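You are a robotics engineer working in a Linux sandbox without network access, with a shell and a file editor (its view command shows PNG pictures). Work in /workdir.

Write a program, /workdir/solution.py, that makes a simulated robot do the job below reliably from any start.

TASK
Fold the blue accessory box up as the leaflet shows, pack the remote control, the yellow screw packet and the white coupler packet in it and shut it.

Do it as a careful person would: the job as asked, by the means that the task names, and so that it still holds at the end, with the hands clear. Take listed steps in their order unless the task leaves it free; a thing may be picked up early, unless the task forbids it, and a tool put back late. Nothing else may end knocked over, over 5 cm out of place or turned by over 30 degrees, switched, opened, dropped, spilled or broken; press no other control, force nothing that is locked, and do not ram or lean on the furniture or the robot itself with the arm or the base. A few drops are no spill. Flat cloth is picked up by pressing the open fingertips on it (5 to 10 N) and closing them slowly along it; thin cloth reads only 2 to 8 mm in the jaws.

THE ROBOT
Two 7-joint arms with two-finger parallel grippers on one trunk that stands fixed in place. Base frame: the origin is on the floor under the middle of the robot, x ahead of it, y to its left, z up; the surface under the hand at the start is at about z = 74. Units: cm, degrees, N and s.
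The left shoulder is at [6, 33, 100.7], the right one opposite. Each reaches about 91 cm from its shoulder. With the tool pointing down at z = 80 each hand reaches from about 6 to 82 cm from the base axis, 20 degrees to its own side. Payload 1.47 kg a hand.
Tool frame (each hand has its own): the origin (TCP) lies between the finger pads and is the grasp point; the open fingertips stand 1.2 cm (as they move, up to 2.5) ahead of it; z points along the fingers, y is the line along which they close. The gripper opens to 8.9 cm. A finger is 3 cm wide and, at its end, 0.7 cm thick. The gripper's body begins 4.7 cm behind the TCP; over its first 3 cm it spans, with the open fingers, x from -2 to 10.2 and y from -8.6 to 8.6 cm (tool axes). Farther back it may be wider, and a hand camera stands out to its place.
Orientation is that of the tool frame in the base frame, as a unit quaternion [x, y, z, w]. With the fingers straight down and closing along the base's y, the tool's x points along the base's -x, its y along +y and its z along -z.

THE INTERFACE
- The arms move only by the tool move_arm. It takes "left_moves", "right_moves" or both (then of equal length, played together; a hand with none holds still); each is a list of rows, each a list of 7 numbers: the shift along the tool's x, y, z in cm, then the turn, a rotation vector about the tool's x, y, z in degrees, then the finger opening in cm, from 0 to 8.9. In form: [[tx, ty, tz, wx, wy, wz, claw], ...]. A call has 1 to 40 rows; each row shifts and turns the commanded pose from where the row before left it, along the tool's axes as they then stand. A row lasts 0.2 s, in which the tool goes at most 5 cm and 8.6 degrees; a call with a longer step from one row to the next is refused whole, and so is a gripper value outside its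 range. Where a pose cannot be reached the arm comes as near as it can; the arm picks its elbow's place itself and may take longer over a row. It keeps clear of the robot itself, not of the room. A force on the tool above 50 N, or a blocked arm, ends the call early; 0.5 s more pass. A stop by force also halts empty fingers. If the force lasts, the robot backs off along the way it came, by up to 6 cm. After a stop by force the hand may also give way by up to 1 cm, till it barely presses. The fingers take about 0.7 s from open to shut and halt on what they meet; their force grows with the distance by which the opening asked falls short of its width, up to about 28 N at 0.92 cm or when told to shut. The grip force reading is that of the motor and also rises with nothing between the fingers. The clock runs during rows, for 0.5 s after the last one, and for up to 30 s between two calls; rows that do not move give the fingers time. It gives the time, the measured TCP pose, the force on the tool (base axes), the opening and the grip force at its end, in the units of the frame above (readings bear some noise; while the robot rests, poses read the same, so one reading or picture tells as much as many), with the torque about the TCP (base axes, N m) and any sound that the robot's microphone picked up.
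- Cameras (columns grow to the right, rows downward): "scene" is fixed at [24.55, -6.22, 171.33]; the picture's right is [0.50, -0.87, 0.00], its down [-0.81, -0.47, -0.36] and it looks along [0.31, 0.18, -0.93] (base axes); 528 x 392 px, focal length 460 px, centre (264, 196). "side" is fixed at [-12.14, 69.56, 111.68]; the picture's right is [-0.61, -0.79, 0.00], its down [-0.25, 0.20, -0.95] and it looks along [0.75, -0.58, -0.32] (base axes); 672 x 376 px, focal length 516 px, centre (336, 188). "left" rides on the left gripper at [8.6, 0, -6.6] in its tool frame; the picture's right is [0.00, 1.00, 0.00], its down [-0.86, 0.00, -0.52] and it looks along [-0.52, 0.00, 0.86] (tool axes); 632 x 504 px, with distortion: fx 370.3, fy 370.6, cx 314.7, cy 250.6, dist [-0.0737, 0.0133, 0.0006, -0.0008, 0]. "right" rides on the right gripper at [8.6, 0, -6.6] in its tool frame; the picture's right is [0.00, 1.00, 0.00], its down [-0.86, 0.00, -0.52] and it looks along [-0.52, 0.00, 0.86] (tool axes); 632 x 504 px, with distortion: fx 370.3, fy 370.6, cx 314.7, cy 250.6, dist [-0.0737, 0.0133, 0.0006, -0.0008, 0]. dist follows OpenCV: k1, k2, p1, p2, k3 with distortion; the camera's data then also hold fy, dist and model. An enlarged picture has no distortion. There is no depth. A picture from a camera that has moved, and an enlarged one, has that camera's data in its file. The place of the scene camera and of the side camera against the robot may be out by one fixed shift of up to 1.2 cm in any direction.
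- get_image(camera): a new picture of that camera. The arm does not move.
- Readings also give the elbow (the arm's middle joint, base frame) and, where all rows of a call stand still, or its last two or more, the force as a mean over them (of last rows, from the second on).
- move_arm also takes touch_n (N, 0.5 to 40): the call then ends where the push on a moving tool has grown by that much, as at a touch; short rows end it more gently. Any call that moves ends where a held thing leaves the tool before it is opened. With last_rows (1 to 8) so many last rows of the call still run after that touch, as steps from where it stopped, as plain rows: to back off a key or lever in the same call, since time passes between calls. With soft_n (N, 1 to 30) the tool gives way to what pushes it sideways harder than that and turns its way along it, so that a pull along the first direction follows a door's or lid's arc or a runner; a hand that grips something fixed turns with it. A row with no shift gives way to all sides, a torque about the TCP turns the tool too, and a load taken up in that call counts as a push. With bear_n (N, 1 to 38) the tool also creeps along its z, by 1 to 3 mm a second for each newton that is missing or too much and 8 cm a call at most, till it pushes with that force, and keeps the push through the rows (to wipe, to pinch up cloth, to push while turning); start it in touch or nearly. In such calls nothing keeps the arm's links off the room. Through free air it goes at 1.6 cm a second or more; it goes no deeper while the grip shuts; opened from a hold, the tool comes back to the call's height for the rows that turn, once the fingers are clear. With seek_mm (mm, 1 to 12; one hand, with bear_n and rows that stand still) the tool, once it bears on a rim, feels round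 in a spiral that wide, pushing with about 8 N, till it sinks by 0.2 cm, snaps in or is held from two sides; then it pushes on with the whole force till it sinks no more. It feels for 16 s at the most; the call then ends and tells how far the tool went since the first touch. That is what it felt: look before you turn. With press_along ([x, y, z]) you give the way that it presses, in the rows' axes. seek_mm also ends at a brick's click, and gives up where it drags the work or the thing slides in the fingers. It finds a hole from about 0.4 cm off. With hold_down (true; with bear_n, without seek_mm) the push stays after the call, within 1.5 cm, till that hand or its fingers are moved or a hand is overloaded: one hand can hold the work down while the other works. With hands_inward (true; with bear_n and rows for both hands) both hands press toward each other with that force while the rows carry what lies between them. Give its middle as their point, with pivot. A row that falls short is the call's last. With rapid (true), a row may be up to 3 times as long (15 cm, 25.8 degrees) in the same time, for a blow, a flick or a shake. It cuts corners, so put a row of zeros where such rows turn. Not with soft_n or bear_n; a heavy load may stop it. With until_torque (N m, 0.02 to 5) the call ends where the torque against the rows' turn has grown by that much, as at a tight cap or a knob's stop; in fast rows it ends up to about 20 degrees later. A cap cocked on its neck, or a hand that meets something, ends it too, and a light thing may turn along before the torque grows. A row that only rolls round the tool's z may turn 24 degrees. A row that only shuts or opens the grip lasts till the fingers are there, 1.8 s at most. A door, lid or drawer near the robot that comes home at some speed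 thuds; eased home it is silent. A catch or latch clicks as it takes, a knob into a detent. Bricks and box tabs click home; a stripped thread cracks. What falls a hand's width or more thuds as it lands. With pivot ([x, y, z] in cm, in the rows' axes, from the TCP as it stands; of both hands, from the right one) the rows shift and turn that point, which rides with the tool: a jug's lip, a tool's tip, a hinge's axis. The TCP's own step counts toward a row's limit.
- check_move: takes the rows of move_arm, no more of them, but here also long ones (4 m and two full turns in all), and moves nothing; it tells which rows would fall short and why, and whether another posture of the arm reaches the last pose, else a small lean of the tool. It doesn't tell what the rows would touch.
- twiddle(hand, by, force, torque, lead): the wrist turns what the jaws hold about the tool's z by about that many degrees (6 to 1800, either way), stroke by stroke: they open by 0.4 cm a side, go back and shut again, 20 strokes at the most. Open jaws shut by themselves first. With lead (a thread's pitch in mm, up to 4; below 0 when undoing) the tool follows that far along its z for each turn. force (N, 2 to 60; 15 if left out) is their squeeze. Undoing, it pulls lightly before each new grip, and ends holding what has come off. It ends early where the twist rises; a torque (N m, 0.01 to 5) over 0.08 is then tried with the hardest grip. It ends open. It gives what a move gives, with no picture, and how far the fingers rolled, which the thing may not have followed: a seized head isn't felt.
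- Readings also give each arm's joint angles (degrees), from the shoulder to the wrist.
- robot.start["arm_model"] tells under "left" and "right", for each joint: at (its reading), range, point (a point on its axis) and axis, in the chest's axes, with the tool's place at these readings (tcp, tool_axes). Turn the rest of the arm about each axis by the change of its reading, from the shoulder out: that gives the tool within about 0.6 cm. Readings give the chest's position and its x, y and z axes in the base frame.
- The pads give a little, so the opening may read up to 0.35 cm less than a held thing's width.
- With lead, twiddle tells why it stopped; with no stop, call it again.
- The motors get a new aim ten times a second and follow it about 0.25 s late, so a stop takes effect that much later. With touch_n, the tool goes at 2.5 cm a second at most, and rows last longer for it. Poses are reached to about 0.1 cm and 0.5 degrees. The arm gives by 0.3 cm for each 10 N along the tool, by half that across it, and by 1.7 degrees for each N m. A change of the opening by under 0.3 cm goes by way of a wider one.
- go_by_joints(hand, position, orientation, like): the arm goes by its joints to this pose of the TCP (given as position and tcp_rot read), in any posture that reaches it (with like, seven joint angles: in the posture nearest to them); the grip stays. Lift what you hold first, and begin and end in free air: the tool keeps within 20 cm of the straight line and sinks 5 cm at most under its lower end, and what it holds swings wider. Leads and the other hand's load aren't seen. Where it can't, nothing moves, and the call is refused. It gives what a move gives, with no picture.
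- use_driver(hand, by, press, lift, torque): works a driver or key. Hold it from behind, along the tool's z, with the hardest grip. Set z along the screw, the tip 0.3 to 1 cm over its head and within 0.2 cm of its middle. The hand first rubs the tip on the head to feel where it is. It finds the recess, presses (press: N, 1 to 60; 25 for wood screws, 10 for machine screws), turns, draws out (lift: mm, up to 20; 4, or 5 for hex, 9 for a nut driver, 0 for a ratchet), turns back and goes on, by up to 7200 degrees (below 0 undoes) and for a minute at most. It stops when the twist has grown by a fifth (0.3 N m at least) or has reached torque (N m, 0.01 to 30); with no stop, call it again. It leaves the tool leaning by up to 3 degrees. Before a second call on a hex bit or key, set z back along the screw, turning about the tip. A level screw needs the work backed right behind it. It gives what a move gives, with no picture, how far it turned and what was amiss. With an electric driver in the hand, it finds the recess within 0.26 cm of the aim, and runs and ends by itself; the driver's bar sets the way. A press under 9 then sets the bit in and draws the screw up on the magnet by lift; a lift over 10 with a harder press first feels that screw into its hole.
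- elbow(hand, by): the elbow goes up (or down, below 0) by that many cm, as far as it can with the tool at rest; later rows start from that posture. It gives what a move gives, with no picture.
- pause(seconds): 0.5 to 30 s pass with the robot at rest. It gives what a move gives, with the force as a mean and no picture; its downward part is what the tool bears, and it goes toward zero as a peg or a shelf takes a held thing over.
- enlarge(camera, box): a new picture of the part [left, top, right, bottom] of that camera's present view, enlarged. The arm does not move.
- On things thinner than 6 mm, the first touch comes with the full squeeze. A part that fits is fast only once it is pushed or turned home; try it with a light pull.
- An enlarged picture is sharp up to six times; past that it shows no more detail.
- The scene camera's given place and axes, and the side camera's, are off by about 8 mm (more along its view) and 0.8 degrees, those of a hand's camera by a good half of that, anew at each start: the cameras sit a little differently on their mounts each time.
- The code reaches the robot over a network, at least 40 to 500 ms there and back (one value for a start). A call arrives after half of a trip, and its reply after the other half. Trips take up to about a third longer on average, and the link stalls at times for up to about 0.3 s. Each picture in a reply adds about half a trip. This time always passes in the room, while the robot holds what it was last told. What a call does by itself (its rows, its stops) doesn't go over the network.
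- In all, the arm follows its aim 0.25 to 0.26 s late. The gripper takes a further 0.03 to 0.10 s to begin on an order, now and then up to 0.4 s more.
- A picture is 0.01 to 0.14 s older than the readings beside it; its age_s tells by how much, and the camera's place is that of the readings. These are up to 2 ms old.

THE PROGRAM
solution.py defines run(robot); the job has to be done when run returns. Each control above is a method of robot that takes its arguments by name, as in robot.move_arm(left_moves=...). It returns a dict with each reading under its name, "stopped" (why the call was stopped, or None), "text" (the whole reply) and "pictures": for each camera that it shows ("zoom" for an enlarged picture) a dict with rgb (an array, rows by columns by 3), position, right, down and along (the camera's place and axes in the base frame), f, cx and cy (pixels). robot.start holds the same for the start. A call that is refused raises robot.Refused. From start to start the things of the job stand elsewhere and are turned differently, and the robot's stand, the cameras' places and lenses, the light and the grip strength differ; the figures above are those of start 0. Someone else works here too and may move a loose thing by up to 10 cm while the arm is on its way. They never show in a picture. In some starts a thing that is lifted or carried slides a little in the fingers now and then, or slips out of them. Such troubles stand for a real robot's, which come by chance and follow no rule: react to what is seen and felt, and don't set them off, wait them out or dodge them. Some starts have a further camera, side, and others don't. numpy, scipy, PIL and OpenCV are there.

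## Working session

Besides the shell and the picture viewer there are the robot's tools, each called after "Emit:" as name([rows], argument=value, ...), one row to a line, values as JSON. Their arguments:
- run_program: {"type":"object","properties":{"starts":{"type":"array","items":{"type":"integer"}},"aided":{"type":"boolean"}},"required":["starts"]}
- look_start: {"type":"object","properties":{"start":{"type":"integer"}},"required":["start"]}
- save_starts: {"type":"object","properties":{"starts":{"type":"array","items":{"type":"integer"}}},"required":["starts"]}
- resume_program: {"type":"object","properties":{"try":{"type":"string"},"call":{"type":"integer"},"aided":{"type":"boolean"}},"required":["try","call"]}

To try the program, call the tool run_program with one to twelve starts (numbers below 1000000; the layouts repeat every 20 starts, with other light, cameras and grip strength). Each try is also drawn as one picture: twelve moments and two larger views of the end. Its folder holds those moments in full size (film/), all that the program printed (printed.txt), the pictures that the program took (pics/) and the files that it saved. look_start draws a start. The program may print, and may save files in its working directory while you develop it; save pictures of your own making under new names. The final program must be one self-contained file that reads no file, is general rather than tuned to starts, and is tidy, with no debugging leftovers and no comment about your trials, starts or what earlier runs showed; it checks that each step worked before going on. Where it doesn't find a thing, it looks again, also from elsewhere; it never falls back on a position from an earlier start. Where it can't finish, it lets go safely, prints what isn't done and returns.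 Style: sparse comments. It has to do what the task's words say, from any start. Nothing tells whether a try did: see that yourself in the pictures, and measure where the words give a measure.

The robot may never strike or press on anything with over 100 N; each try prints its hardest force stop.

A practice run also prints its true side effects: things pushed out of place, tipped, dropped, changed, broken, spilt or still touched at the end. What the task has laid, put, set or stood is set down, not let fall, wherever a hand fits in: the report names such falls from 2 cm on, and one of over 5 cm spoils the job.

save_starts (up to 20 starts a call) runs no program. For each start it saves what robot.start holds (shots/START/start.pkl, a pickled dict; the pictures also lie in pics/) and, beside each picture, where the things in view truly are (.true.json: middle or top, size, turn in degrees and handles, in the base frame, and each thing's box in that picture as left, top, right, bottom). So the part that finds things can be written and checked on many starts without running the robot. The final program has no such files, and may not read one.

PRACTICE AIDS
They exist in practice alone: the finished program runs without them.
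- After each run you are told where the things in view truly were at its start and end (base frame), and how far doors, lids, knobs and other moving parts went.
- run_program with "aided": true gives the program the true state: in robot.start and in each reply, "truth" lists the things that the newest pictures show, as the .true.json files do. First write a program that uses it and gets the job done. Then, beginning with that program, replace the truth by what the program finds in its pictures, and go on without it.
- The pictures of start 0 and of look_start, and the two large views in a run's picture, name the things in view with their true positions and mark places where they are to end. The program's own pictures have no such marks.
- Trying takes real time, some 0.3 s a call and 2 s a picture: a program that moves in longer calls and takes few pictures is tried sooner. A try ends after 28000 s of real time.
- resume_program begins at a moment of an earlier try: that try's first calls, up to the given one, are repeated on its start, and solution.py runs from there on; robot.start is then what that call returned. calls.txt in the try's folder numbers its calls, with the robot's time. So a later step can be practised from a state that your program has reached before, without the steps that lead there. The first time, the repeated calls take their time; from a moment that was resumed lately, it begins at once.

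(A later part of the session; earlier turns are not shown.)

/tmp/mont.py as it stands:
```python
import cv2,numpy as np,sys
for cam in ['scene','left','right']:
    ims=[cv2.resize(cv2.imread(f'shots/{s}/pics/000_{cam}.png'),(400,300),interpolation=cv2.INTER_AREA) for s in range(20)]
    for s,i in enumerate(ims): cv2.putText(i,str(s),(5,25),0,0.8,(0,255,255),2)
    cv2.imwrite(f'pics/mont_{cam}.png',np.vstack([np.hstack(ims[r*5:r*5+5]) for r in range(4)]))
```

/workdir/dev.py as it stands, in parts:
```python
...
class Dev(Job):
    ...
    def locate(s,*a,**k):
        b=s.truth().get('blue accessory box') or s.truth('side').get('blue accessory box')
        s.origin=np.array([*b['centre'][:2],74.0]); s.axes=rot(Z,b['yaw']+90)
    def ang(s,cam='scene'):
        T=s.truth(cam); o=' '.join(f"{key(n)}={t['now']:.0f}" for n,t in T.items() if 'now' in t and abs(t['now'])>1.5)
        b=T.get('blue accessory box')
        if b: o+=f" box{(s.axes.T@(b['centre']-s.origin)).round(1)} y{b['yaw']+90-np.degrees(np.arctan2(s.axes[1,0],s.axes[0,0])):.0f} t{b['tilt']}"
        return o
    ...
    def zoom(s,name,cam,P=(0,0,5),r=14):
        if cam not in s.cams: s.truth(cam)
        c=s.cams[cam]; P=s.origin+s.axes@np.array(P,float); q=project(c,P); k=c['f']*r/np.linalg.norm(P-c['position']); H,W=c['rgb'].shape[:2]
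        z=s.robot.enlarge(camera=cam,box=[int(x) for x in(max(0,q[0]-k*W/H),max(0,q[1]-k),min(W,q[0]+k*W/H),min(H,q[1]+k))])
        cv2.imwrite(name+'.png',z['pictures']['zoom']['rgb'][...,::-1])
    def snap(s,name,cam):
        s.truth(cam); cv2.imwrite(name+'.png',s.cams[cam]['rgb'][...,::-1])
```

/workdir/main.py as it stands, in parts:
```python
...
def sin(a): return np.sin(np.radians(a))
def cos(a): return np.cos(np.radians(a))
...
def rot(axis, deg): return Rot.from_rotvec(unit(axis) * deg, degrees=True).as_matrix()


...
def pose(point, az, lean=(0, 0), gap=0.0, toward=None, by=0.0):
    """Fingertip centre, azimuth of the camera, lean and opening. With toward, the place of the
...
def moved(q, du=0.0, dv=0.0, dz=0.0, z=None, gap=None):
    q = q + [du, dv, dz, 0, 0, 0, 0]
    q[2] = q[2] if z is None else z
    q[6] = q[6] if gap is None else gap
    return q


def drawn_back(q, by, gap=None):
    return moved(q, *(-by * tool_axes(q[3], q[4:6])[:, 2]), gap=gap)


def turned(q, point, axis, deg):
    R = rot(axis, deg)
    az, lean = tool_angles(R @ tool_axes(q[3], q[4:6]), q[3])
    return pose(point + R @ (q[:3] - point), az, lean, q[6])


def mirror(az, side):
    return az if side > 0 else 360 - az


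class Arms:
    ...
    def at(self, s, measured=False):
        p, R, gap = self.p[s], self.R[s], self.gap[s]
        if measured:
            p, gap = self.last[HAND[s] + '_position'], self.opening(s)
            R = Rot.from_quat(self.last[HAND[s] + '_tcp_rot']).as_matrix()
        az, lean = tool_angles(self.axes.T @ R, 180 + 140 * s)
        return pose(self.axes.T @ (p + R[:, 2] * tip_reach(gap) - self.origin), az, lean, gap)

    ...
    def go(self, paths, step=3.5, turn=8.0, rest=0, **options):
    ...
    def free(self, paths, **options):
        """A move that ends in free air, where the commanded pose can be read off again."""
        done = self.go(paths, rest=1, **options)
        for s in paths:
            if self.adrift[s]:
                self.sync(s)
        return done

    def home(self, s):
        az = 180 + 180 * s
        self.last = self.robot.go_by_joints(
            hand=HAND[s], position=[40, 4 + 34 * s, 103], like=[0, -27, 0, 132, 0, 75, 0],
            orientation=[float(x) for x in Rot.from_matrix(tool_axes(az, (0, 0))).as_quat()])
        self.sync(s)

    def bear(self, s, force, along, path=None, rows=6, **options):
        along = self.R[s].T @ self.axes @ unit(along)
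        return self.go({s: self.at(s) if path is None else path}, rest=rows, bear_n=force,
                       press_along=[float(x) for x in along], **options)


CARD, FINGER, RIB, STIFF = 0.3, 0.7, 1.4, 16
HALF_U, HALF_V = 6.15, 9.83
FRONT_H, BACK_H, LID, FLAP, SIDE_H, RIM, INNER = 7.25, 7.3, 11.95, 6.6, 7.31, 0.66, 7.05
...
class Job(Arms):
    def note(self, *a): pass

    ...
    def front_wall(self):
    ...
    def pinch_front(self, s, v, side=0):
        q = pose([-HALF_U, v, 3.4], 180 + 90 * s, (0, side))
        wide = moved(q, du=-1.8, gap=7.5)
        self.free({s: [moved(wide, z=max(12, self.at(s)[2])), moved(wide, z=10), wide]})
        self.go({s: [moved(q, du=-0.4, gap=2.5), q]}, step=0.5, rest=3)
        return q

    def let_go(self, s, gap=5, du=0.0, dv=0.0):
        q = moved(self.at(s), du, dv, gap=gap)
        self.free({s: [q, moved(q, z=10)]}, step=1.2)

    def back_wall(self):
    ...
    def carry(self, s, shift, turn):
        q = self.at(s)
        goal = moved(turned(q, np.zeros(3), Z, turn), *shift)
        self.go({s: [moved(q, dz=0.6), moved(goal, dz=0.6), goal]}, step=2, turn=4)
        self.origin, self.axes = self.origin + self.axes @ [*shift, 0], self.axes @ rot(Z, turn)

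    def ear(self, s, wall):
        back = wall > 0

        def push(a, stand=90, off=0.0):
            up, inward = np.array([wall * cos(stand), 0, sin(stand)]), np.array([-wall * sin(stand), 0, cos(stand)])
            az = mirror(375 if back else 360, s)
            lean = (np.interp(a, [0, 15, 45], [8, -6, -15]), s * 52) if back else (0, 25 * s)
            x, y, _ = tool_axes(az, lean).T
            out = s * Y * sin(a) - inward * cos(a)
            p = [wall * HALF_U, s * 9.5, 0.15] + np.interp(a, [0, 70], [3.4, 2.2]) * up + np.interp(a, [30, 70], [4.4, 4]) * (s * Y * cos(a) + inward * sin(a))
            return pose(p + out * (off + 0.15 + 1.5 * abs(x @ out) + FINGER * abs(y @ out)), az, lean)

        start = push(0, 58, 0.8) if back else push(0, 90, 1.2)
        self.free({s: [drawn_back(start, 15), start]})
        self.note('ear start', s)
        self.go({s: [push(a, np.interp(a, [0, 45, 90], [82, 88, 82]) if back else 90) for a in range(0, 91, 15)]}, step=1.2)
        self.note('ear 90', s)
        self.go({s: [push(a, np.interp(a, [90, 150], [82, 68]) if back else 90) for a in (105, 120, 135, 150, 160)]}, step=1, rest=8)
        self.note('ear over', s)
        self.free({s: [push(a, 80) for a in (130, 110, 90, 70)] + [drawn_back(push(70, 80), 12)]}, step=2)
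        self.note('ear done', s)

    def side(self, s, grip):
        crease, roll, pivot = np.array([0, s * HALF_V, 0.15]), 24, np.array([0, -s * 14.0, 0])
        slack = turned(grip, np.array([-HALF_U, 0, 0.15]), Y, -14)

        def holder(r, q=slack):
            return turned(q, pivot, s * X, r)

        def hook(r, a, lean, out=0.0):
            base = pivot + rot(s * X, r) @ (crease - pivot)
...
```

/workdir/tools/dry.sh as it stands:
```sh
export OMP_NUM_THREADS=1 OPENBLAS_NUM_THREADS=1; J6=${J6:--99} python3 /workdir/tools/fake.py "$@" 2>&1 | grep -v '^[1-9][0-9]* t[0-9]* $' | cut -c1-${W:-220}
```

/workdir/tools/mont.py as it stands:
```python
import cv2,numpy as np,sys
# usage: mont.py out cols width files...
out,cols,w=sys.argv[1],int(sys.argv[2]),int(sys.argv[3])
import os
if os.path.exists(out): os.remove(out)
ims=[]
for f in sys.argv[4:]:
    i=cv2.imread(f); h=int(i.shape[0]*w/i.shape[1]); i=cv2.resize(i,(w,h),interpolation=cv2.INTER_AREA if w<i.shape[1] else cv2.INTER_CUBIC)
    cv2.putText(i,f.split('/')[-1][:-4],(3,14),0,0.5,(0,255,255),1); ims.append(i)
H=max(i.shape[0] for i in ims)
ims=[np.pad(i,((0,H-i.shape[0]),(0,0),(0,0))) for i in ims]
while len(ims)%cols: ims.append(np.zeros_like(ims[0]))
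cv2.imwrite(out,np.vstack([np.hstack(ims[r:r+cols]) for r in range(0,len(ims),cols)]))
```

Emit:
resume_program(try="028_start0", call=49, aided=true)

```text
start 0: the program ran to its end; ended at 158 s after 47 calls; force stops 0; side effects: accessory box front is still touched; picture: runs/030_start0/film.png
truly, at the start (base frame, cm): blue accessory box middle [38.7, 15.6, 74.1], turned -89.0 degrees; remote control middle [59.8, -2.4, 75.8], turned -82.0 degrees; blue accessory box inside top [39.1, 15.6, 74.3], turned -89.0 degrees; yellow screw packet middle [60.9, -9.7, 75.8], turned -82.0 degrees; white coupler packet middle [62.0, -17.1, 75.8], turned -82.0 degrees; blue accessory box left outer wall middle [38.4, 29.1, 74.1], turned to 0.0 degrees (shut 90.0, open 0.0); blue accessory box back wall middle [48.5, 15.8, 74.1], turned to -0.0 degrees (shut 90.0, open 0.0); blue accessory box left back ear middle [48.1, 28.1, 74.1], turned to 0.0 degrees (shut 90.0, open 0.0); blue accessory box left wall top middle [38.3, 33.1, 74.1], turned to 0.0 degrees (shut 90.0, open 0.0); blue accessory box front wall middle [28.9, 15.4, 74.1], turned to 0.0 degrees (shut 90.0, open 0.0); blue accessory box left front ear middle [28.7, 27.7, 74.1], turned to -0.0 degrees (shut 90.0, open 0.0); blue accessory box left inner wall middle [38.2, 37.0, 74.1], turned to 0.0 degrees (shut 90.0, open 0.0); blue accessory box lid middle [58.1, 16.0, 74.1], turned to -0.0 degrees (shut 90.0, open 0.0); blue accessory box right inner wall middle [39.1, -5.8, 74.1], turned to 0.0 degrees (shut 90.0, open 0.0); blue accessory box left lid wing middle [57.9, 27.5, 74.1], turned to 0.0 degrees (shut 90.0, open 0.0); red t-shirt middle [37.0, -37.0, 77.3]
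truly, at the end (base frame, cm): blue accessory box middle [43.0, 12.5, 74.2], turned -100.0 degrees; remote control middle [59.9, -2.5, 75.8], turned -82.0 degrees; blue accessory box inside top [43.4, 12.4, 74.3], turned -100.0 degrees; yellow screw packet middle [60.9, -9.9, 75.8], turned -82.0 degrees; white coupler packet middle [62.0, -17.3, 75.8], turned -82.0 degrees; blue accessory box front wall middle [37.0, 13.6, 77.8], turned to 90.1 degrees (shut 90.0, open 0.0); blue accessory box right inner wall middle [40.9, 0.7, 82.9], turned to 62.3 degrees (shut 90.0, open 0.0); blue accessory box right wall top middle [40.4, -1.9, 80.1], turned to 25.1 degrees (shut 90.0, open 0.0); blue accessory box left front ear middle [39.1, 25.6, 77.7], turned to -1.2 degrees (shut 90.0, open 0.0); blue accessory box right front ear middle [38.0, 3.7, 77.7], turned to 89.9 degrees (shut 90.0, open 0.0); blue accessory box right back ear middle [46.4, 1.8, 78.5], turned to 81.6 degrees (shut 90.0, open 0.0); blue accessory box right outer wall middle [40.8, 0.5, 77.0], turned to 50.5 degrees (shut 90.0, open 0.0); blue accessory box left outer wall middle [45.4, 25.7, 74.2], turned to 0.2 degrees (shut 90.0, open 0.0); blue accessory box right lid wing middle [52.9, -1.0, 86.1], turned to 0.3 degrees (shut 90.0, open 0.0); blue accessory box back wall middle [50.7, 11.1, 77.4], turned to 63.4 degrees (shut 90.0, open 0.0); blue accessory box lid middle [54.9, 10.3, 86.0], turned to 0.0 degrees (shut 90.0, open 0.0)
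truly, parts that move: blue accessory box left outer wall turns from 90 (shut) to 0 (open) degrees: 0 at the start, 0 to 2.1 on the way, 0.2 at the end; blue accessory box back wall turns from 90 (shut) to 0 (open) degrees: -0 at the start, -0 to 89.6 on the way, 63.4 at the end; blue accessory box left back ear turns from 90 (shut) to 0 (open) degrees: 0 at the start, 0 to 0.2 on the way, 0.2 at the end; blue accessory box left wall top turns from 90 (shut) to 0 (open) degrees: 0 at the start, 0 to 10.9 on the way, 1.1 at the end; blue accessory box front wall turns from 90 (shut) to 0 (open) degrees: 0 at the start, 0 to 90.7 on the way, 90.1 at the end; blue accessory box left front ear turns from 90 (shut) to 0 (open) degrees: -0 at the start, -1.2 to -0 on the way, -1.2 at the end; blue accessory box left inner wall turns from 90 (shut) to 0 (open) degrees: 0 at the start, 0 to 5.1 on the way, 5.1 at the end; blue accessory box lid turns from 90 (shut) to 0 (open) degrees: -0 at the start, -0.3 to 0.4 on the way, 0 at the end
 3.6 ] F[ 0.6 -0.4 -0.6] g0.0 fw=90 bw=60 box[ 0.  -0.   0.1] y0 t0
[55] ear 90: r[ -2.32 -10.39   2.19] F[ 0.5 -1.7  0.3] g0.0 rfe=92 fw=90 bw=60 box[ 0.1 -0.   0.1] y1 t0
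[57] ear over: r[-3.31 -6.45  2.23] F[0.8 0.  0.1] g0.0 rfe=164 fw=90 bw=60 box[ 0.1 -0.   0.1] y0 t0
[59] ear done: r[ -3.4  -17.24  13.69] F[ 0.5 -0.8 -0.8] g0.0 fw=90 rfe=90 bw=60 box[ 0.1 -0.   0.1] y0 t0
[61] ear start: r[  9.75 -13.88   1.66] F[-0.5  0.1  0.9] g0.0 fw=90 rfe=90 bw=60 box[ 0.1 -0.   0.2] y0 t0
[63] ear 90: r[  2.29 -10.38   2.73] F[ 0.5 -0.5  1. ] g0.0 rbe=89 fw=90 rfe=90 bw=90 box[ 0.  -0.   0.2] y0 t0
[65] ear over: r[ 4.27 -6.35  3.07] F[-0.6 -0.5  0.4] g0.0 rbe=149 fw=90 rfe=90 bw=63 box[0.1 0.1 0.1] y0 t0
[67] ear done: r[  0.63 -21.57   9.79] F[-0.8 -0.  -0.7] g0.0 fw=90 rfe=90 bw=63 rbe=82 box[0.1 0.1 0.1] y0 t0
[70] rolled: l[-6.82  5.25  7.12] F[ 1.4 -1.4  4.4] g0.3 r[ -0.07 -35.96  22.02] F[ 0.3 -0.5  0.7] g0.0 fw=76 low=2 rfe=90 bw=63 lwt=11 rbe=82 liw=5 box[0.  1.7 5.3] y0 t18
[72] hooked: l[-6.81  5.27  7.11] F[ 0.1 -1.4  4. ] g0.3 r[ -0.21 -21.7   10.73] F[0.1 0.  0.1] g0.0 fw=76 low=2 rfe=90 bw=63 lwt=11 rbe=82 box[0.1 1.7 5.2] y0 t18
[75] side 60: l[-6.72  3.1   3.12] F[-0.5  5.6  6.5] g0.3 r[ -0.16 -16.72  10.94] F[ 0.5 -2.9  2.7] g0.0 fw=76 riw=20 rwt=29 row=36 rfe=90 rbe=81 bw=63 box[0.2 0.4 0.2] y2 t0
[78] side 90: l[-5.88  2.89  3.09] F[ 1.1 -0.6 10.5] g0.3 r[-0.15 -9.89 12.48] F[ 0.5 -0.4  1.3] g0.0 riw=16 fw=90 rwt=31 row=71 rfe=90 rbe=81 bw=63 box[0.3 0.  0.1] y1 t0
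[81] roll 60: l[-5.89  2.89  3.09] F[-0.2  1.7 11.8] g0.3 r[-0.14 -8.03  9.11] F[-0.1 -0.3  3.3] g6.1 riw=21 rwt=42 fw=90 row=90 rfe=90 rbe=95 bw=63 box[0.3 0.  0.1] y1 t0
[83] roll 100: l[-5.89  2.89  3.08] F[ 0.8 -0.2  9.3] g0.3 r[-0.21 -7.63  6.83] F[0.  0.  3.9] g6.1 rwt=47 riw=53 fw=90 row=90 rfe=90 rbe=95 bw=63 box[0.3 0.  0.1] y1 t0
[86] squeezed: r[-0.18 -7.62  5.46] F[-3.  -4.6 13.3] g4.7 rwt=27 riw=95 fw=90 row=90 rfe=90 rbe=92 bw=63 box[0.3 0.  0.1] y1 t0
[88] squeezed: r[-0.16 -7.84  5.4 ] F[-5.6 -4.4 25.9] g4.3 rwt=19 riw=106 fw=90 row=90 rfe=90 rbe=91 bw=63 box[0.3 0.  0.1] y1 t0
[90] squeezed: r[-0.13 -7.92  5.32] F[-4.3  1.8 30. ] g4.2 rwt=18 riw=108 fw=90 row=90 rfe=90 rbe=90 bw=63 box[0.3 0.  0.1] y1 t0
[92] squeezed: r[-0.13 -7.93  5.3 ] F[-4.8  8.  28.9] g4.2 rwt=18 riw=108 fw=90 row=90 rfe=90 rbe=90 bw=63 box[0.3 0.  0.1] y1 t0
[94] side done: r[-0.22 -9.58 10.22] F[ 0.9 -0.6  0.1] g4.0 fw=90 riw=62 rwt=25 rfe=90 rbe=82 row=50 bw=63 box[ 0.2 -0.3  0.2] y0 t0
```

```bash
cd /workdir && python3 tools/mont.py /tmp/m.png 2 600 runs/030_start0/z0*.png
```

```text
(no output)
```

View /tmp/m.png

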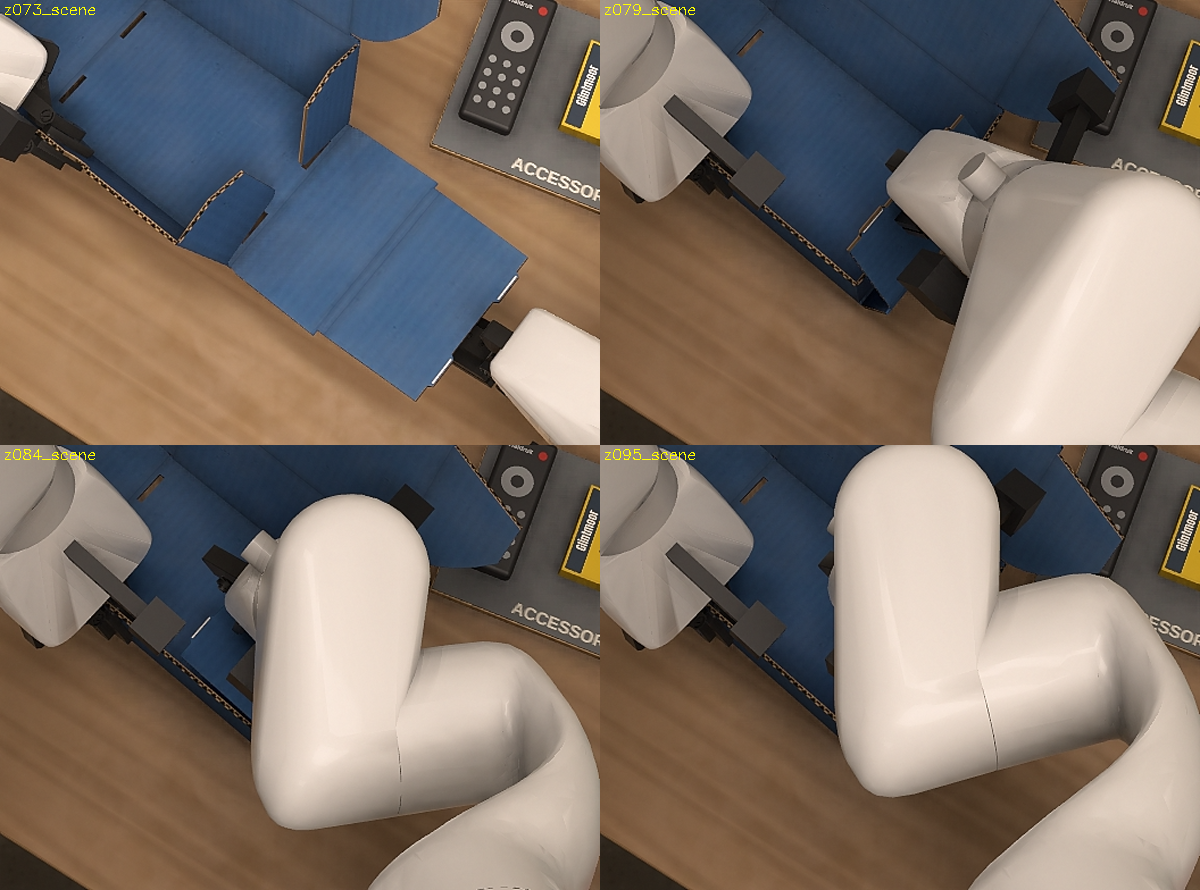

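```bash
cd /workdir
python3 - <<'E'
s=open('main.py').read()
s=s[:s.index("    def side(self")]
s=s.replace("(105, 120, 135, 150, 160)]}, step=1, rest=8)","(105, 120, 135, 150, 168 if back else 158)]}, step=1, rest=8)").replace("[90, 150], [82, 68]","[90, 150], [82, 65]")
s=s.replace("        self.note('ear start', s)\n","").replace("        self.note('ear 90', s)\n","")
s+='''    def press_side(self, s, a, r, lean, gap, az, stand=90):
        rim = np.array([0, s * (HALF_V - 0.3), 0.15]) + (SIDE_H + 0.4) * (s * Y * cos(stand) + Z * sin(stand))
        return pose(rim + r * (Z * cos(a) - s * Y * sin(a)), mirror(az, s), (lean[0], s * lean[1]), gap, -s * Y, gap / 2 + FINGER * cos(a))

    def raise_side(self, s, grip, slack, edge, forward):
        crease, roll, pivot = np.array([0, s * HALF_V, 0.15]), 22, np.array([0, -s * edge, 0])

        def holder(r):
            return turned(slack, pivot, s * X, r)

        def hook(r, a, lean, out=0.0):
            base = pivot + rot(s * X, r) @ (crease - pivot)
            tip = base + (15.2 + out) * (s * Y * cos(a) + Z * sin(a))
            return drawn_back(pose(tip, mirror(360, s), (forward * (1 - r / roll), s * lean), 0, Z, RIB), -3)
        self.free({-s: [slack, holder(roll / 2), holder(roll)], s: pose([0, s * 35, 22], mirror(360, s), (0, s * 45))})
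        self.free({s: [hook(roll, 12, 45, 3), hook(roll, 12, 45)]})
        self.note('hooked')
        plan = [(roll, 28, 45), (16.5, 36, 45), (11, 45, 42), (5.5, 54, 38), (0, 62, 32)]
        self.go({-s: [holder(r) for r, _, _ in plan], s: [hook(*p) for p in plan]}, step=1.5)
        self.note('side 60')
        self.go({-s: grip})
        path = [self.press_side(s, a, 5, (forward, 28), 0, 360) for a in (-25, 0, 30, 60, 80, 100)]
        self.go({s: path}, step=1.2, rest=5)
        self.note('side bent')
        self.free({s: path[::-1][1:3] + [self.press_side(s, a, 6, (forward, 28), 0, 360, b) for a, b in ((30, 75), (0, 55), (-25, 45))] + [pose([-2, s * 22, 20], mirror(360, s), (0, s * 20))]})
        self.note('side raised', s)

    def hold_upright(self, s):
        def touch(stand, az, gap):
            p = np.array([HALF_U, s * 9.7, 0.15]) + 6.1 * (X * cos(stand) + Z * sin(stand)) + 4.7 * (Z * cos(stand) - X * sin(stand))
            return pose(p, mirror(az, s), (-8, 0), gap, X, gap / 2 + FINGER)
        start = touch(63, 422, 8.4)
        self.free({s: [moved(start, z=14), moved(start, dz=0.5)]})
        self.bear(s, 6, -Z, rows=8)
        self.note('on ear', s)
        sag = (self.at(s) - start)[2]
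        self.bear(s, 6, -Z, [moved(touch(a, 422, 8.4), dz=sag) for a in (70, 77, 84, 91)], rows=2, step=0.35)
        self.note('dragged', s)
        sag = (self.at(s) - touch(91, 422, 8.4))[2]
        self.bear(s, 10, -Z, [moved(q, dz=sag) for q in (touch(91, 453, 8.4), touch(91, 453, 7.1))], rows=3, turn=5, hold_down=True)
        self.note('upright', s)

    def lock_side(self, s):
        def press(a, r, lean, gap, stand=90):
            return self.press_side(s, a, r, (0, lean), gap, 180, stand)
        start = press(-20, 5.5, 20, 0, 48)
        self.free({s: [moved(start, z=20), start]})
        self.go({s: [press(10, 5.5, 20, 0, 58), press(35, 5.3, 20, 2, 75), press(60, 5, 20, 6)]}, step=1.0)
        self.note('roll 60')
        self.go({s: [press(80, 5, 15, 6.5), press(100, 4.5, 8, 6)]}, step=1.0)
        self.note('roll 100')
        for z, gap in ((4.6, 4.5), (3.6, 3.2), (3, 2), (3, 0)):
            grip = pose([0, s * (HALF_V + 0.2), z], 180, (0, 0), gap, s * Y, max(gap, 1) / 2)
            self.go({s: grip}, step=0.5, rest=3)
            self.note('squeezed', s)
        return grip
'''
open('main.py','w').write(s)
E
cat > solution.py <<'E'
import sys,os; sys.path.insert(0,'/workdir')
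from dev import *
def run(robot):
    j=Dev(robot,49); j.shots={t:[('scene',(0,0,7),16),('side',(0,0,7),16)] for t in('dragged','upright','side done')}
    if os.environ.get('FAKE'): j.home(1); j.home(-1); j.locate(); j.front_wall(); j.back_wall()
    j.locate(); j.gap[1]=0; j.carry(1,(4,-3),-8); grip=moved(j.at(1),z=3.4); j.home(-1)
    j.ear(-1,-1); j.ear(-1,1); j.home(-1); j.raise_side(-1,grip,turned(grip, np.array([-HALF_U, 0, 0.15]), Y, -14),17.3,0)
    j.let_go(1); j.home(1); j.locate(); grip=j.pinch_front(-1,-4,-15); j.bear(-1,8,-Z,hold_down=True)
    j.ear(1,-1); j.ear(1,1); j.home(1); j.hold_upright(1); j.let_go(-1); j.note('free')
    j.lock_side(-1); j.let_go(-1,4); j.note('side done')
E
sh tools/dry.sh 0
```

```text
0 t211 let_go:231 1.2 wrist/cam
```

Emit:
resume_program(try="028_start0", call=49, aided=true)

```text
start 0: the program ran to its end; ended at 232 s after 76 calls; force stops 0; side effects: accessory box front is still touched; accessory box left front ear is still touched; accessory box left back ear is still touched; picture: runs/031_start0/film.png
truly, at the start (base frame, cm): blue accessory box middle [38.7, 15.6, 74.1], turned -89.0 degrees; remote control middle [59.8, -2.4, 75.8], turned -82.0 degrees; blue accessory box inside top [39.1, 15.6, 74.3], turned -89.0 degrees; yellow screw packet middle [60.9, -9.7, 75.8], turned -82.0 degrees; white coupler packet middle [62.0, -17.1, 75.8], turned -82.0 degrees; blue accessory box left outer wall middle [38.4, 29.1, 74.1], turned to 0.0 degrees (shut 90.0, open 0.0); blue accessory box back wall middle [48.5, 15.8, 74.1], turned to -0.0 degrees (shut 90.0, open 0.0); blue accessory box left back ear middle [48.1, 28.1, 74.1], turned to 0.0 degrees (shut 90.0, open 0.0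); blue accessory box left wall top middle [38.3, 33.1, 74.1], turned to 0.0 degrees (shut 90.0, open 0.0); blue accessory box front wall middle [28.9, 15.4, 74.1], turned to 0.0 degrees (shut 90.0, open 0.0); blue accessory box left front ear middle [28.7, 27.7, 74.1], turned to -0.0 degrees (shut 90.0, open 0.0); blue accessory box left inner wall middle [38.2, 37.0, 74.1], turned to 0.0 degrees (shut 90.0, open 0.0); blue accessory box lid middle [58.1, 16.0, 74.1], turned to -0.0 degrees (shut 90.0, open 0.0); blue accessory box right inner wall middle [39.1, -5.8, 74.1], turned to 0.0 degrees (shut 90.0, open 0.0); blue accessory box left lid wing middle [57.9, 27.5, 74.1], turned to 0.0 degrees (shut 90.0, open 0.0); red t-shirt middle [37.0, -37.0, 77.3]
truly, at the end (base frame, cm): blue accessory box middle [43.4, 11.6, 74.1], turned -96.0 degrees; remote control middle [59.9, -2.5, 75.8], turned -82.0 degrees; blue accessory box inside top [43.8, 11.6, 74.3], turned -96.0 degrees; yellow screw packet middle [60.9, -9.8, 75.8], turned -82.0 degrees; white coupler packet middle [62.0, -17.3, 75.8], turned -82.0 degrees; blue accessory box left front ear middle [40.9, 21.7, 77.8], turned to 84.5 degrees (shut 90.0, open 0.0); blue accessory box right inner wall middle [42.2, 0.1, 82.6], turned to 50.8 degrees (shut 90.0, open 0.0); blue accessory box right lid wing middle [48.1, -0.3, 87.5], turned to -1.4 degrees (shut 90.0, open 0.0); blue accessory box left back ear middle [47.8, 21.5, 77.6], turned to 74.1 degrees (shut 90.0, open 0.0); blue accessory box left outer wall middle [44.7, 25.1, 74.2], turned to 0.1 degrees (shut 90.0, open 0.0); blue accessory box right wall top middle [41.9, -2.8, 80.1], turned to 42.1 degrees (shut 90.0, open 0.0); blue accessory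 box right front ear middle [38.9, 2.4, 77.8], turned to 86.1 degrees (shut 90.0, open 0.0); blue accessory box right back ear middle [45.6, 1.8, 77.6], turned to 88.2 degrees (shut 90.0, open 0.0); blue accessory box left wall top middle [45.2, 29.0, 74.2], turned to 0.9 degrees (shut 90.0, open 0.0); blue accessory box right outer wall middle [42.1, -0.5, 77.0], turned to 50.0 degrees (shut 90.0, open 0.0); blue accessory box lid middle [49.2, 11.0, 87.4], turned to -0.7 degrees (shut 90.0, open 0.0)
truly, parts that move: blue accessory box left outer wall turns from 90 (shut) to 0 (open) degrees: 0 at the start, 0 to 2.1 on the way, 0.1 at the end; blue accessory box back wall turns from 90 (shut) to 0 (open) degrees: -0 at the start, -0 to 89.9 on the way, 58.7 at the end; blue accessory box left back ear turns from 90 (shut) to 0 (open) degrees: 0 at the start, 0 to 160.5 on the way, 74.1 at the end; blue accessory box left wall top turns from 90 (shut) to 0 (open) degrees: 0 at the start, 0 to 10 on the way, 0.9 at the end; blue accessory box front wall turns from 90 (shut) to 0 (open) degrees: 0 at the start, 0 to 90.8 on the way, 89.9 at the end; blue accessory box left front ear turns from 90 (shut) to 0 (open) degrees: -0 at the start, -1.2 to 156.3 on the way, 84.5 at the end; blue accessory box left inner wall turns from 90 (shut) to 0 (open) degrees: 0 at the start, 0 to 9.1 on the way, 1 at the end; blue accessory box lid turns from 90 (shut) to 0 (open) degrees: -0 at the start, -0.7 to 0.3 on the way, -0.7 at the end
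] F[ 0.6 -0.4 10.2] g0.3 r[ 0.02 -4.39  7.25] F[ 0.2 -1.8  5. ] g0.0 riw=76 fw=90 rwt=28 row=90 rfe=90 rbe=93 bw=59 box[ 0.3 -0.1  0.1] y0 t0
[74] side raised: r[ -2.03 -22.05  19.96] F[ 0.8 -0.9  0.1] g0.0 fw=90 rfe=86 bw=59 riw=39 row=47 rbe=88 rwt=23 box[ 0.2 -0.1  0.1] y0 t0
[84] ear over: l[-2.88  6.38  2.39] F[0.6 0.3 0.2] g0.0 lfe=156 fw=90 rfe=86 row=46 riw=38 rwt=23 rbe=87 bw=61 box[0.1 0.1 0.2] y1 t0
[86] ear done: l[-3.21 17.03 13.78] F[-0.3  1.1 -0.3] g0.0 fw=90 rfe=86 row=46 riw=38 rwt=23 rbe=87 lfe=86 bw=61 box[0.1 0.1 0.2] y0 t0
[90] ear over: l[5.1  5.69 3.11] F[-0.8  0.5  0.5] g0.0 lbe=160 fw=90 rfe=86 lfe=86 bw=58 row=46 riw=38 rwt=23 box[0.1 0.  0.1] y0 t0
[92] ear done: l[ 0.54 21.54  9.93] F[-0.1 -0.5 -0.5] g0.0 fw=90 rfe=86 row=46 riw=38 rwt=23 rbe=87 lfe=86 bw=58 box[0.1 0.1 0.1] y0 t0
[96] on ear: l[ 0.55 12.    6.76] F[-0.5 -0.1  2.6] g8.5 fw=90 rfe=86 lfe=86 lbe=83 row=46 riw=38 rwt=23 box[-0.   0.1  0.1] y0 t0
[98] dragged: l[-2.92 12.02  4.68] F[0.2 0.8 3.5] g8.6 lfe=86 fw=90 rfe=86 lbe=83 row=46 rbe=88 rwt=23 box[-0.   0.1  0.1] y0 t0
[103] upright: l[-2.77  9.4   4.26] F[-3.3  0.9 10.1] g7.7 lfe=94 fw=90 rfe=86 lbe=86 row=46 rbe=88 rwt=23 riw=38 box[-0.   0.1  0.1] y0 t0
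[107] free: l[-2.76  9.38  4.27] F[-3.4 -0.1 11.1] g7.7 r[-6.03 -4.02  8.96] F[-0.1  0.2  0.5] g5.0 lfe=94 lbe=86 fw=90 rfe=86 riw=38 row=46 rbe=88 box[0.1 0.1 0.1] y0 t0
[110] roll 60: l[-2.75  9.36  4.28] F[-1.8 -1.4  9.3] g7.6 r[-0.19 -8.38  9.24] F[ 0.3 -0.6  1.7] g6.0 lfe=94 riw=56 rwt=33 lbe=86 rlw=-2 row=71 rfe=88 rbe=89 fw=90 box[0.1 0.1 0.1] y1 t0
[112] roll 100: l[-2.74  9.39  4.28] F[-3.  -1.1  8.8] g7.6 r[-0.16 -7.91  7.02] F[-0.8 -1.5  5.1] g6.2 lfe=94 riw=60 rwt=45 row=84 rfe=89 rbe=89 lbe=86 rlw=-2 fw=90 box[0.1 0.1 0.1] y1 t0
[114] squeezed: r[ 0.   -8.11  4.95] F[-1.2 -8.9  9. ] g5.1 rwt=65 lfe=94 riw=73 row=90 rfe=90 rbe=90 lbe=86 fw=90 box[0.2 0.2 0.1] y1 t0
[116] squeezed: r[-0.09 -8.    4.26] F[-0.1  2.8  8.2] g3.6 rwt=74 riw=76 lfe=94 row=88 rfe=89 rbe=90 lbe=86 fw=90 box[0.3 0.2 0.1] y1 t0
[118] squeezed: r[-0.03 -8.13  3.99] F[-0.8  7.3 11.5] g3.4 rwt=76 riw=88 lfe=94 row=89 rfe=90 rbe=90 lbe=86 fw=90 box[0.3 0.1 0.1] y1 t0
[120] squeezed: r[-0.07 -8.6   3.85] F[-0.4  9.1  9.7] g3.4 rwt=75 riw=92 lfe=91 row=89 rfe=90 rbe=90 lbe=83 fw=90 box[ 0.2 -0.3  0.1] y0 t0
[122] side done: l[-2.68  9.4   4.13] F[-0.2  0.8 10. ] g7.4 r[-0.04 -9.6   9.94] F[0.  0.5 0.4] g4.0 lfe=84 riw=51 lbe=74 rwt=42 rfe=86 rbe=88 row=50 box[ 0.4 -1.   0.1] y0 t0
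```

```bash
cd /workdir && python3 tools/mont.py /tmp/m.png 2 600 runs/031_start0/z0*.png runs/031_start0/z1*.png; head -c 1500 runs/031_start0/printed.txt
```

```text
[55] ear over: r[-2.95 -6.5   2.24] F[ 0.7 -0.   0.2] g0.0 rfe=157 fw=90 bw=60 box[ 0.  -0.   0.1] y0 t0
[57] ear done: r[ -3.31 -17.2   13.72] F[-0.2 -1.   0.2] g0.0 fw=90 rfe=86 bw=60 box[ 0.  -0.   0.1] y0 t0
[61] ear over: r[ 4.98 -6.04  3.08] F[-0.8  0.1  0.7] g0.0 rbe=159 fw=90 rfe=86 bw=58 box[ 0.  -0.   0.1] y0 t0
[63] ear done: r[  0.68 -21.58   9.81] F[-0.4  0.6 -0.4] g0.0 fw=90 rfe=86 bw=58 rbe=88 box[ 0.  -0.   0.1] y0 t0
[67] hooked: l[-7.01  5.26  7.93] F[ 0.3 -0.7  1. ] g0.3 r[ -0.1  -21.67  10.22] F[-0.5 -1.1 -0.2] g0.0 fw=76 low=2 rfe=86 bw=59 lwt=10 rbe=87 box[-0.2  1.5  6.2] y0 t21
[69] side 60: l[-6.78  3.01  3.12] F[-3.5  3.  12.8] g0.3 r[ -0.09 -16.46  10.18] F[-0.1 -1.1  0.6] g0.0 riw=5 fw=76 rwt=6 row=58 rfe=86 rbe=87 bw=59 box[0.1 0.1 0.2] y0 t0
[72] side bent: l[-5.89  2.83  3.18] F[ 0.6 -0.4 10.2] g0.3 r[ 0.02 -4.39  7.25] F[ 0.2 -1.8  5. ] g0.0 riw=76 fw=90 rwt=28 row=90 rfe=90 rbe=93 bw=59 box[ 0.3 -0.1  0.1] y0 t0
[74] side raised: r[ -2.03 -22.05  19.96] F[ 0.8 -0.9  0.1] g0.0 fw=90 rfe=86 bw=59 riw=39 row=47 rbe=88 rwt=23 box[ 0.2 -0.1  0.1] y0 t0
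[84] ear over: l[-2.88  6.38  2.39] F[0.6 0.3 0.2] g0.0 lfe=156 fw=90 rfe=86 row=46 riw=38 rwt=23 rbe=87 bw=61 box[0.1 0.1 0.2] y1 t0
[86] ear done: l[-3.21 17.03 13.78] F[-0.3  1.1 -0.3] g0.0 fw=90 rfe=86 row=46 riw=38 rwt=23 rbe=87 lfe=86 bw=61 box[0.1 0.1 0.2] y0 t0
[90] ear over: l[5.1  5.69 3.11] F[-0.8  0.5  0.5] g0.0 lbe=160 fw=90 rfe=86 lfe=86 bw=58 row=46 riw=38 rwt=23 box[0.1 0.  0.1] y0 t0
```

View /tmp/m.png

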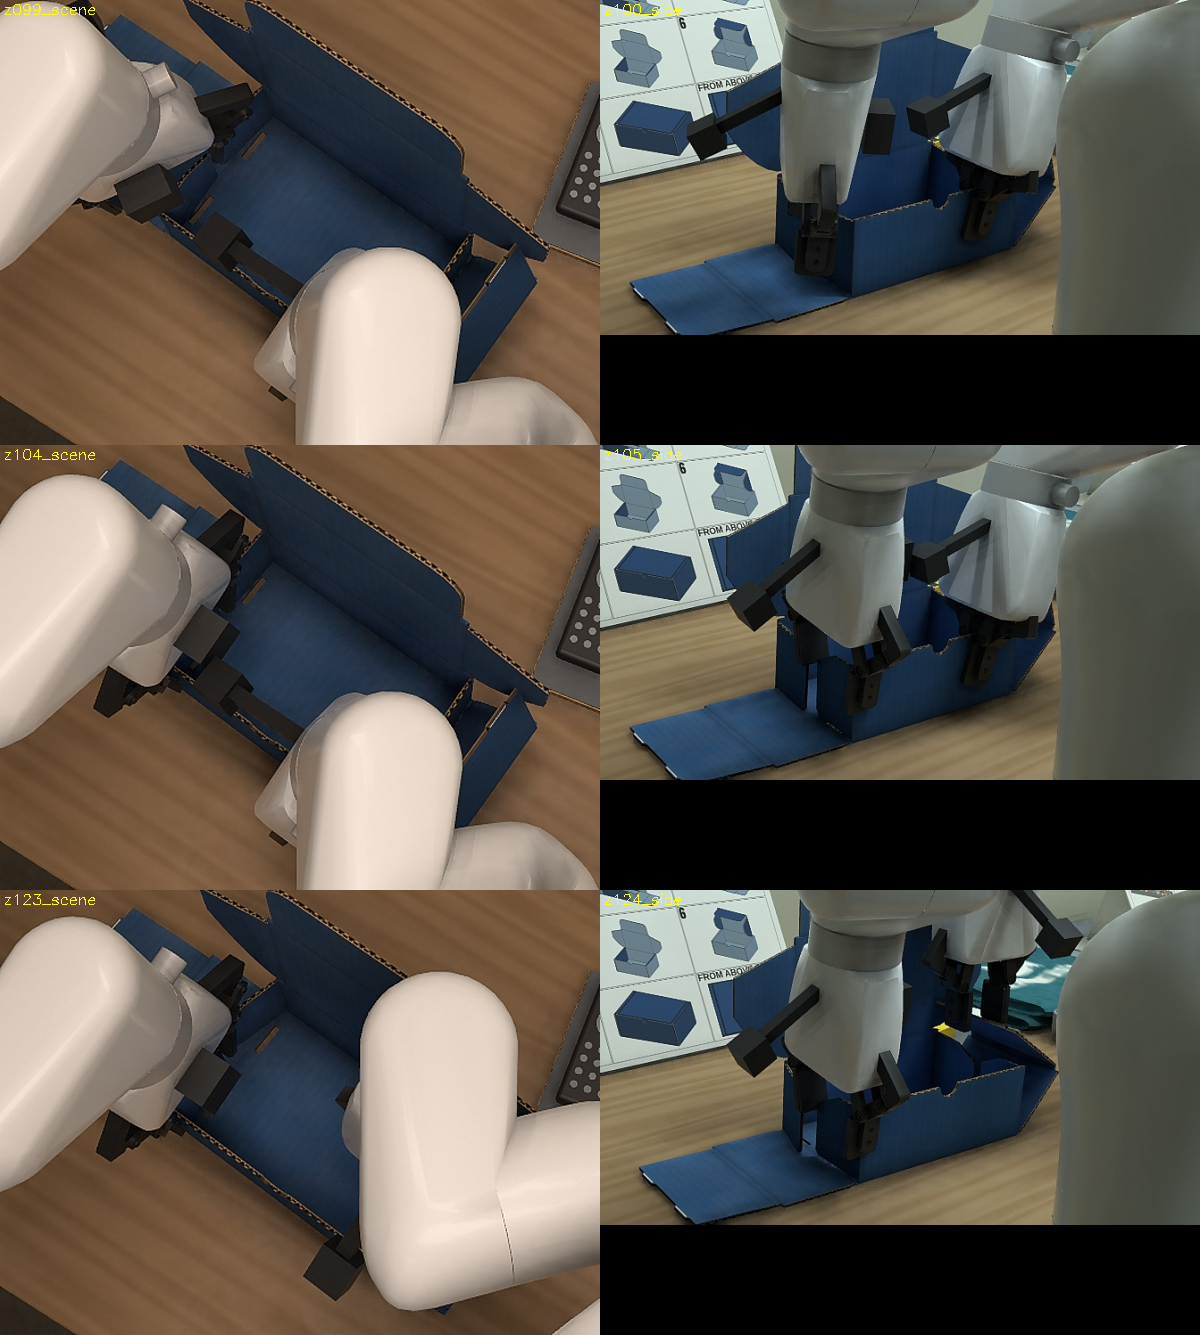

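```bash
cd /workdir && cp solution.py /tmp/sol_keep.py && cat > solution.py <<'E'
import sys,os; sys.path.insert(0,'/workdir')
from dev import *
def run(robot):
    j=Dev(robot,119); j.locate(); print(robot.start['text'][:900])
    j.snap('r','right'); print(j.ang('right')); j.snap('l','left'); print(j.ang('left')); j.zoom('s','side',(0,-9,6),7)
E
grep -n move_arm runs/031_start0/calls.txt | tail -7
```

```text
110:110 213.0 s move_arm
112:112 214.6 s move_arm
114:114 217.0 s move_arm
116:116 219.1 s move_arm
118:118 220.9 s move_arm
120:120 222.7 s move_arm
122:122 231.3 s move_arm
```

Emit:
resume_program(try="031_start0", call=120, aided=true)

```text
start 0: the program ran to its end; ended at 224 s after 7 calls; force stops 0; side effects: accessory box front is still touched; accessory box left front ear is still touched; accessory box right inner is still touched; accessory box left back ear is still touched; accessory box right roll is still touched; picture: runs/032_start0/film.png
truly, at the start (base frame, cm): blue accessory box middle [38.7, 15.6, 74.1], turned -89.0 degrees; remote control middle [59.8, -2.4, 75.8], turned -82.0 degrees; blue accessory box inside top [39.1, 15.6, 74.3], turned -89.0 degrees; yellow screw packet middle [60.9, -9.7, 75.8], turned -82.0 degrees; white coupler packet middle [62.0, -17.1, 75.8], turned -82.0 degrees; blue accessory box left outer wall middle [38.4, 29.1, 74.1], turned to 0.0 degrees (shut 90.0, open 0.0); blue accessory box back wall middle [48.5, 15.8, 74.1], turned to -0.0 degrees (shut 90.0, open 0.0); blue accessory box left back ear middle [48.1, 28.1, 74.1], turned to 0.0 degrees (shut 90.0, open 0.0); blue accessory box left wall top middle [38.3, 33.1, 74.1], turned to 0.0 degrees (shut 90.0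, open 0.0); blue accessory box front wall middle [28.9, 15.4, 74.1], turned to 0.0 degrees (shut 90.0, open 0.0); blue accessory box left front ear middle [28.7, 27.7, 74.1], turned to -0.0 degrees (shut 90.0, open 0.0); blue accessory box left inner wall middle [38.2, 37.0, 74.1], turned to 0.0 degrees (shut 90.0, open 0.0); blue accessory box lid middle [58.1, 16.0, 74.1], turned to -0.0 degrees (shut 90.0, open 0.0); blue accessory box right inner wall middle [39.1, -5.8, 74.1], turned to 0.0 degrees (shut 90.0, open 0.0); blue accessory box left lid wing middle [57.9, 27.5, 74.1], turned to 0.0 degrees (shut 90.0, open 0.0); red t-shirt middle [37.0, -37.0, 77.3]
truly, at the end (base frame, cm): blue accessory box middle [43.5, 13.5, 74.1], turned -96.0 degrees; remote control middle [59.9, -2.5, 75.8], turned -82.0 degrees; blue accessory box inside top [43.9, 13.5, 74.3], turned -96.0 degrees; yellow screw packet middle [60.9, -9.8, 75.8], turned -82.0 degrees; white coupler packet middle [62.0, -17.3, 75.8], turned -82.0 degrees; blue accessory box right wall top middle [42.5, 4.1, 81.6], turned to 65.7 degrees (shut 90.0, open 0.0); blue accessory box right inner wall middle [42.5, 4.4, 78.1], turned to 114.1 degrees (shut 90.0, open 0.0); blue accessory box left front ear middle [40.9, 22.7, 77.7], turned to 103.5 degrees (shut 90.0, open 0.0); blue accessory box right outer wall middle [42.5, 3.7, 77.8], turned to 90.1 degrees (shut 90.0, open 0.0); blue accessory box right front ear middle [39.1, 4.4, 77.7], turned to 89.7 degrees (shut 90.0, open 0.0); blue accessory box right back ear middle [45.8, 3.7, 77.6], turned to 89.7 degrees (shut 90.0, open 0.0); blue accessory box left back ear middle [47.7, 22.3, 77.6], turned to 96.9 degrees (shut 90.0, open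 0.0); blue accessory box left outer wall middle [44.9, 26.9, 74.2], turned to 0.1 degrees (shut 90.0, open 0.0); blue accessory box front wall middle [37.3, 14.2, 77.8], turned to 89.0 degrees (shut 90.0, open 0.0); blue accessory box right lid wing middle [48.4, 1.5, 87.5], turned to -1.5 degrees (shut 90.0, open 0.0); blue accessory box left wall top middle [45.3, 30.9, 74.2], turned to 0.9 degrees (shut 90.0, open 0.0)
truly, parts that move: blue accessory box left outer wall turns from 90 (shut) to 0 (open) degrees: 0 at the start, 0 to 2.1 on the way, 0.1 at the end; blue accessory box back wall turns from 90 (shut) to 0 (open) degrees: -0 at the start, -0 to 89.1 on the way, 59.7 at the end; blue accessory box left back ear turns from 90 (shut) to 0 (open) degrees: 0 at the start, 0 to 160.4 on the way, 96.9 at the end; blue accessory box left wall top turns from 90 (shut) to 0 (open) degrees: 0 at the start, 0 to 10.3 on the way, 0.9 at the end; blue accessory box front wall turns from 90 (shut) to 0 (open) degrees: 0 at the start, 0 to 90.8 on the way, 89 at the end; blue accessory box left front ear turns from 90 (shut) to 0 (open) degrees: -0 at the start, -1.2 to 156.2 on the way, 103.5 at the end; blue accessory box left inner wall turns from 90 (shut) to 0 (open) degrees: 0 at the start, 0 to 9 on the way, 1.1 at the end; blue accessory box lid turns from 90 (shut) to 0 (open) degrees: -0 at the start, -0.3 to 0.5 on the way, -0 at the end
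t: 222.2
left_position: [41.16, 22.17, 79.87]
left_tcp_rot: [0.725, 0.685, 0.05, 0.058]
left_ft_force: [-0.5, -1.7, 9.3]
left_mean force: [-1.12, -1.62, 9.84]
left_still pressing with: 10
left_moment: [0.01, -0.39, -0.07]
left_finger_gap: 7.38
left_finger_force: 5.5
left_joint angles: [-6.7, -4.1, 24.9, 157.1, -0.4, 18.0, 105.4]
left_elbow: [8.82, 31.14, 130.42]
right_position: [42.15, 3.88, 80.13]
right_tcp_rot: [0.051, 0.999, 0.009, 0.006]
right_ft_force: [2.7, 7.5, 7.9]
right_mean force: [2.46, 8.15, 7.39]
right_moment: [0.04, 0.1, 0.0]
right_finger_gap: 3.01
right_finger_force: 12.0
right_joint angles: [43.9, 21.6, 1.6, 118.6, -0.7, 38.7, -128.1]
right_elbow: [17.19, -22.46, 126.23]
right joints allow a turn about the tool's z of: [340.0, -80.0]
chest position: [-0.02, 0.01, 100.7]
chest axes: [[1.0, 0.0, 0.0002], [0.0, 1.0, -0.0001], [-0.0002, 0.0001, 1.0]]
rwt=66 riw=114 lfe=104 row=90 rfe=90 rbe=90 lbe=97 fw=89 box[0.  0.  0.1] y0 t0
rwt=66 riw=114 lfe=104 row=90 rfe=90 rbe=90 lbe=97 fw=89 box[0.  0.  0.1] y0 t0
```

```bash
cd /workdir && python3 tools/mont.py /tmp/m.png 3 600 runs/032_start0/r.png runs/032_start0/l.png runs/032_start0/s.png
```

```text
(no output)
```

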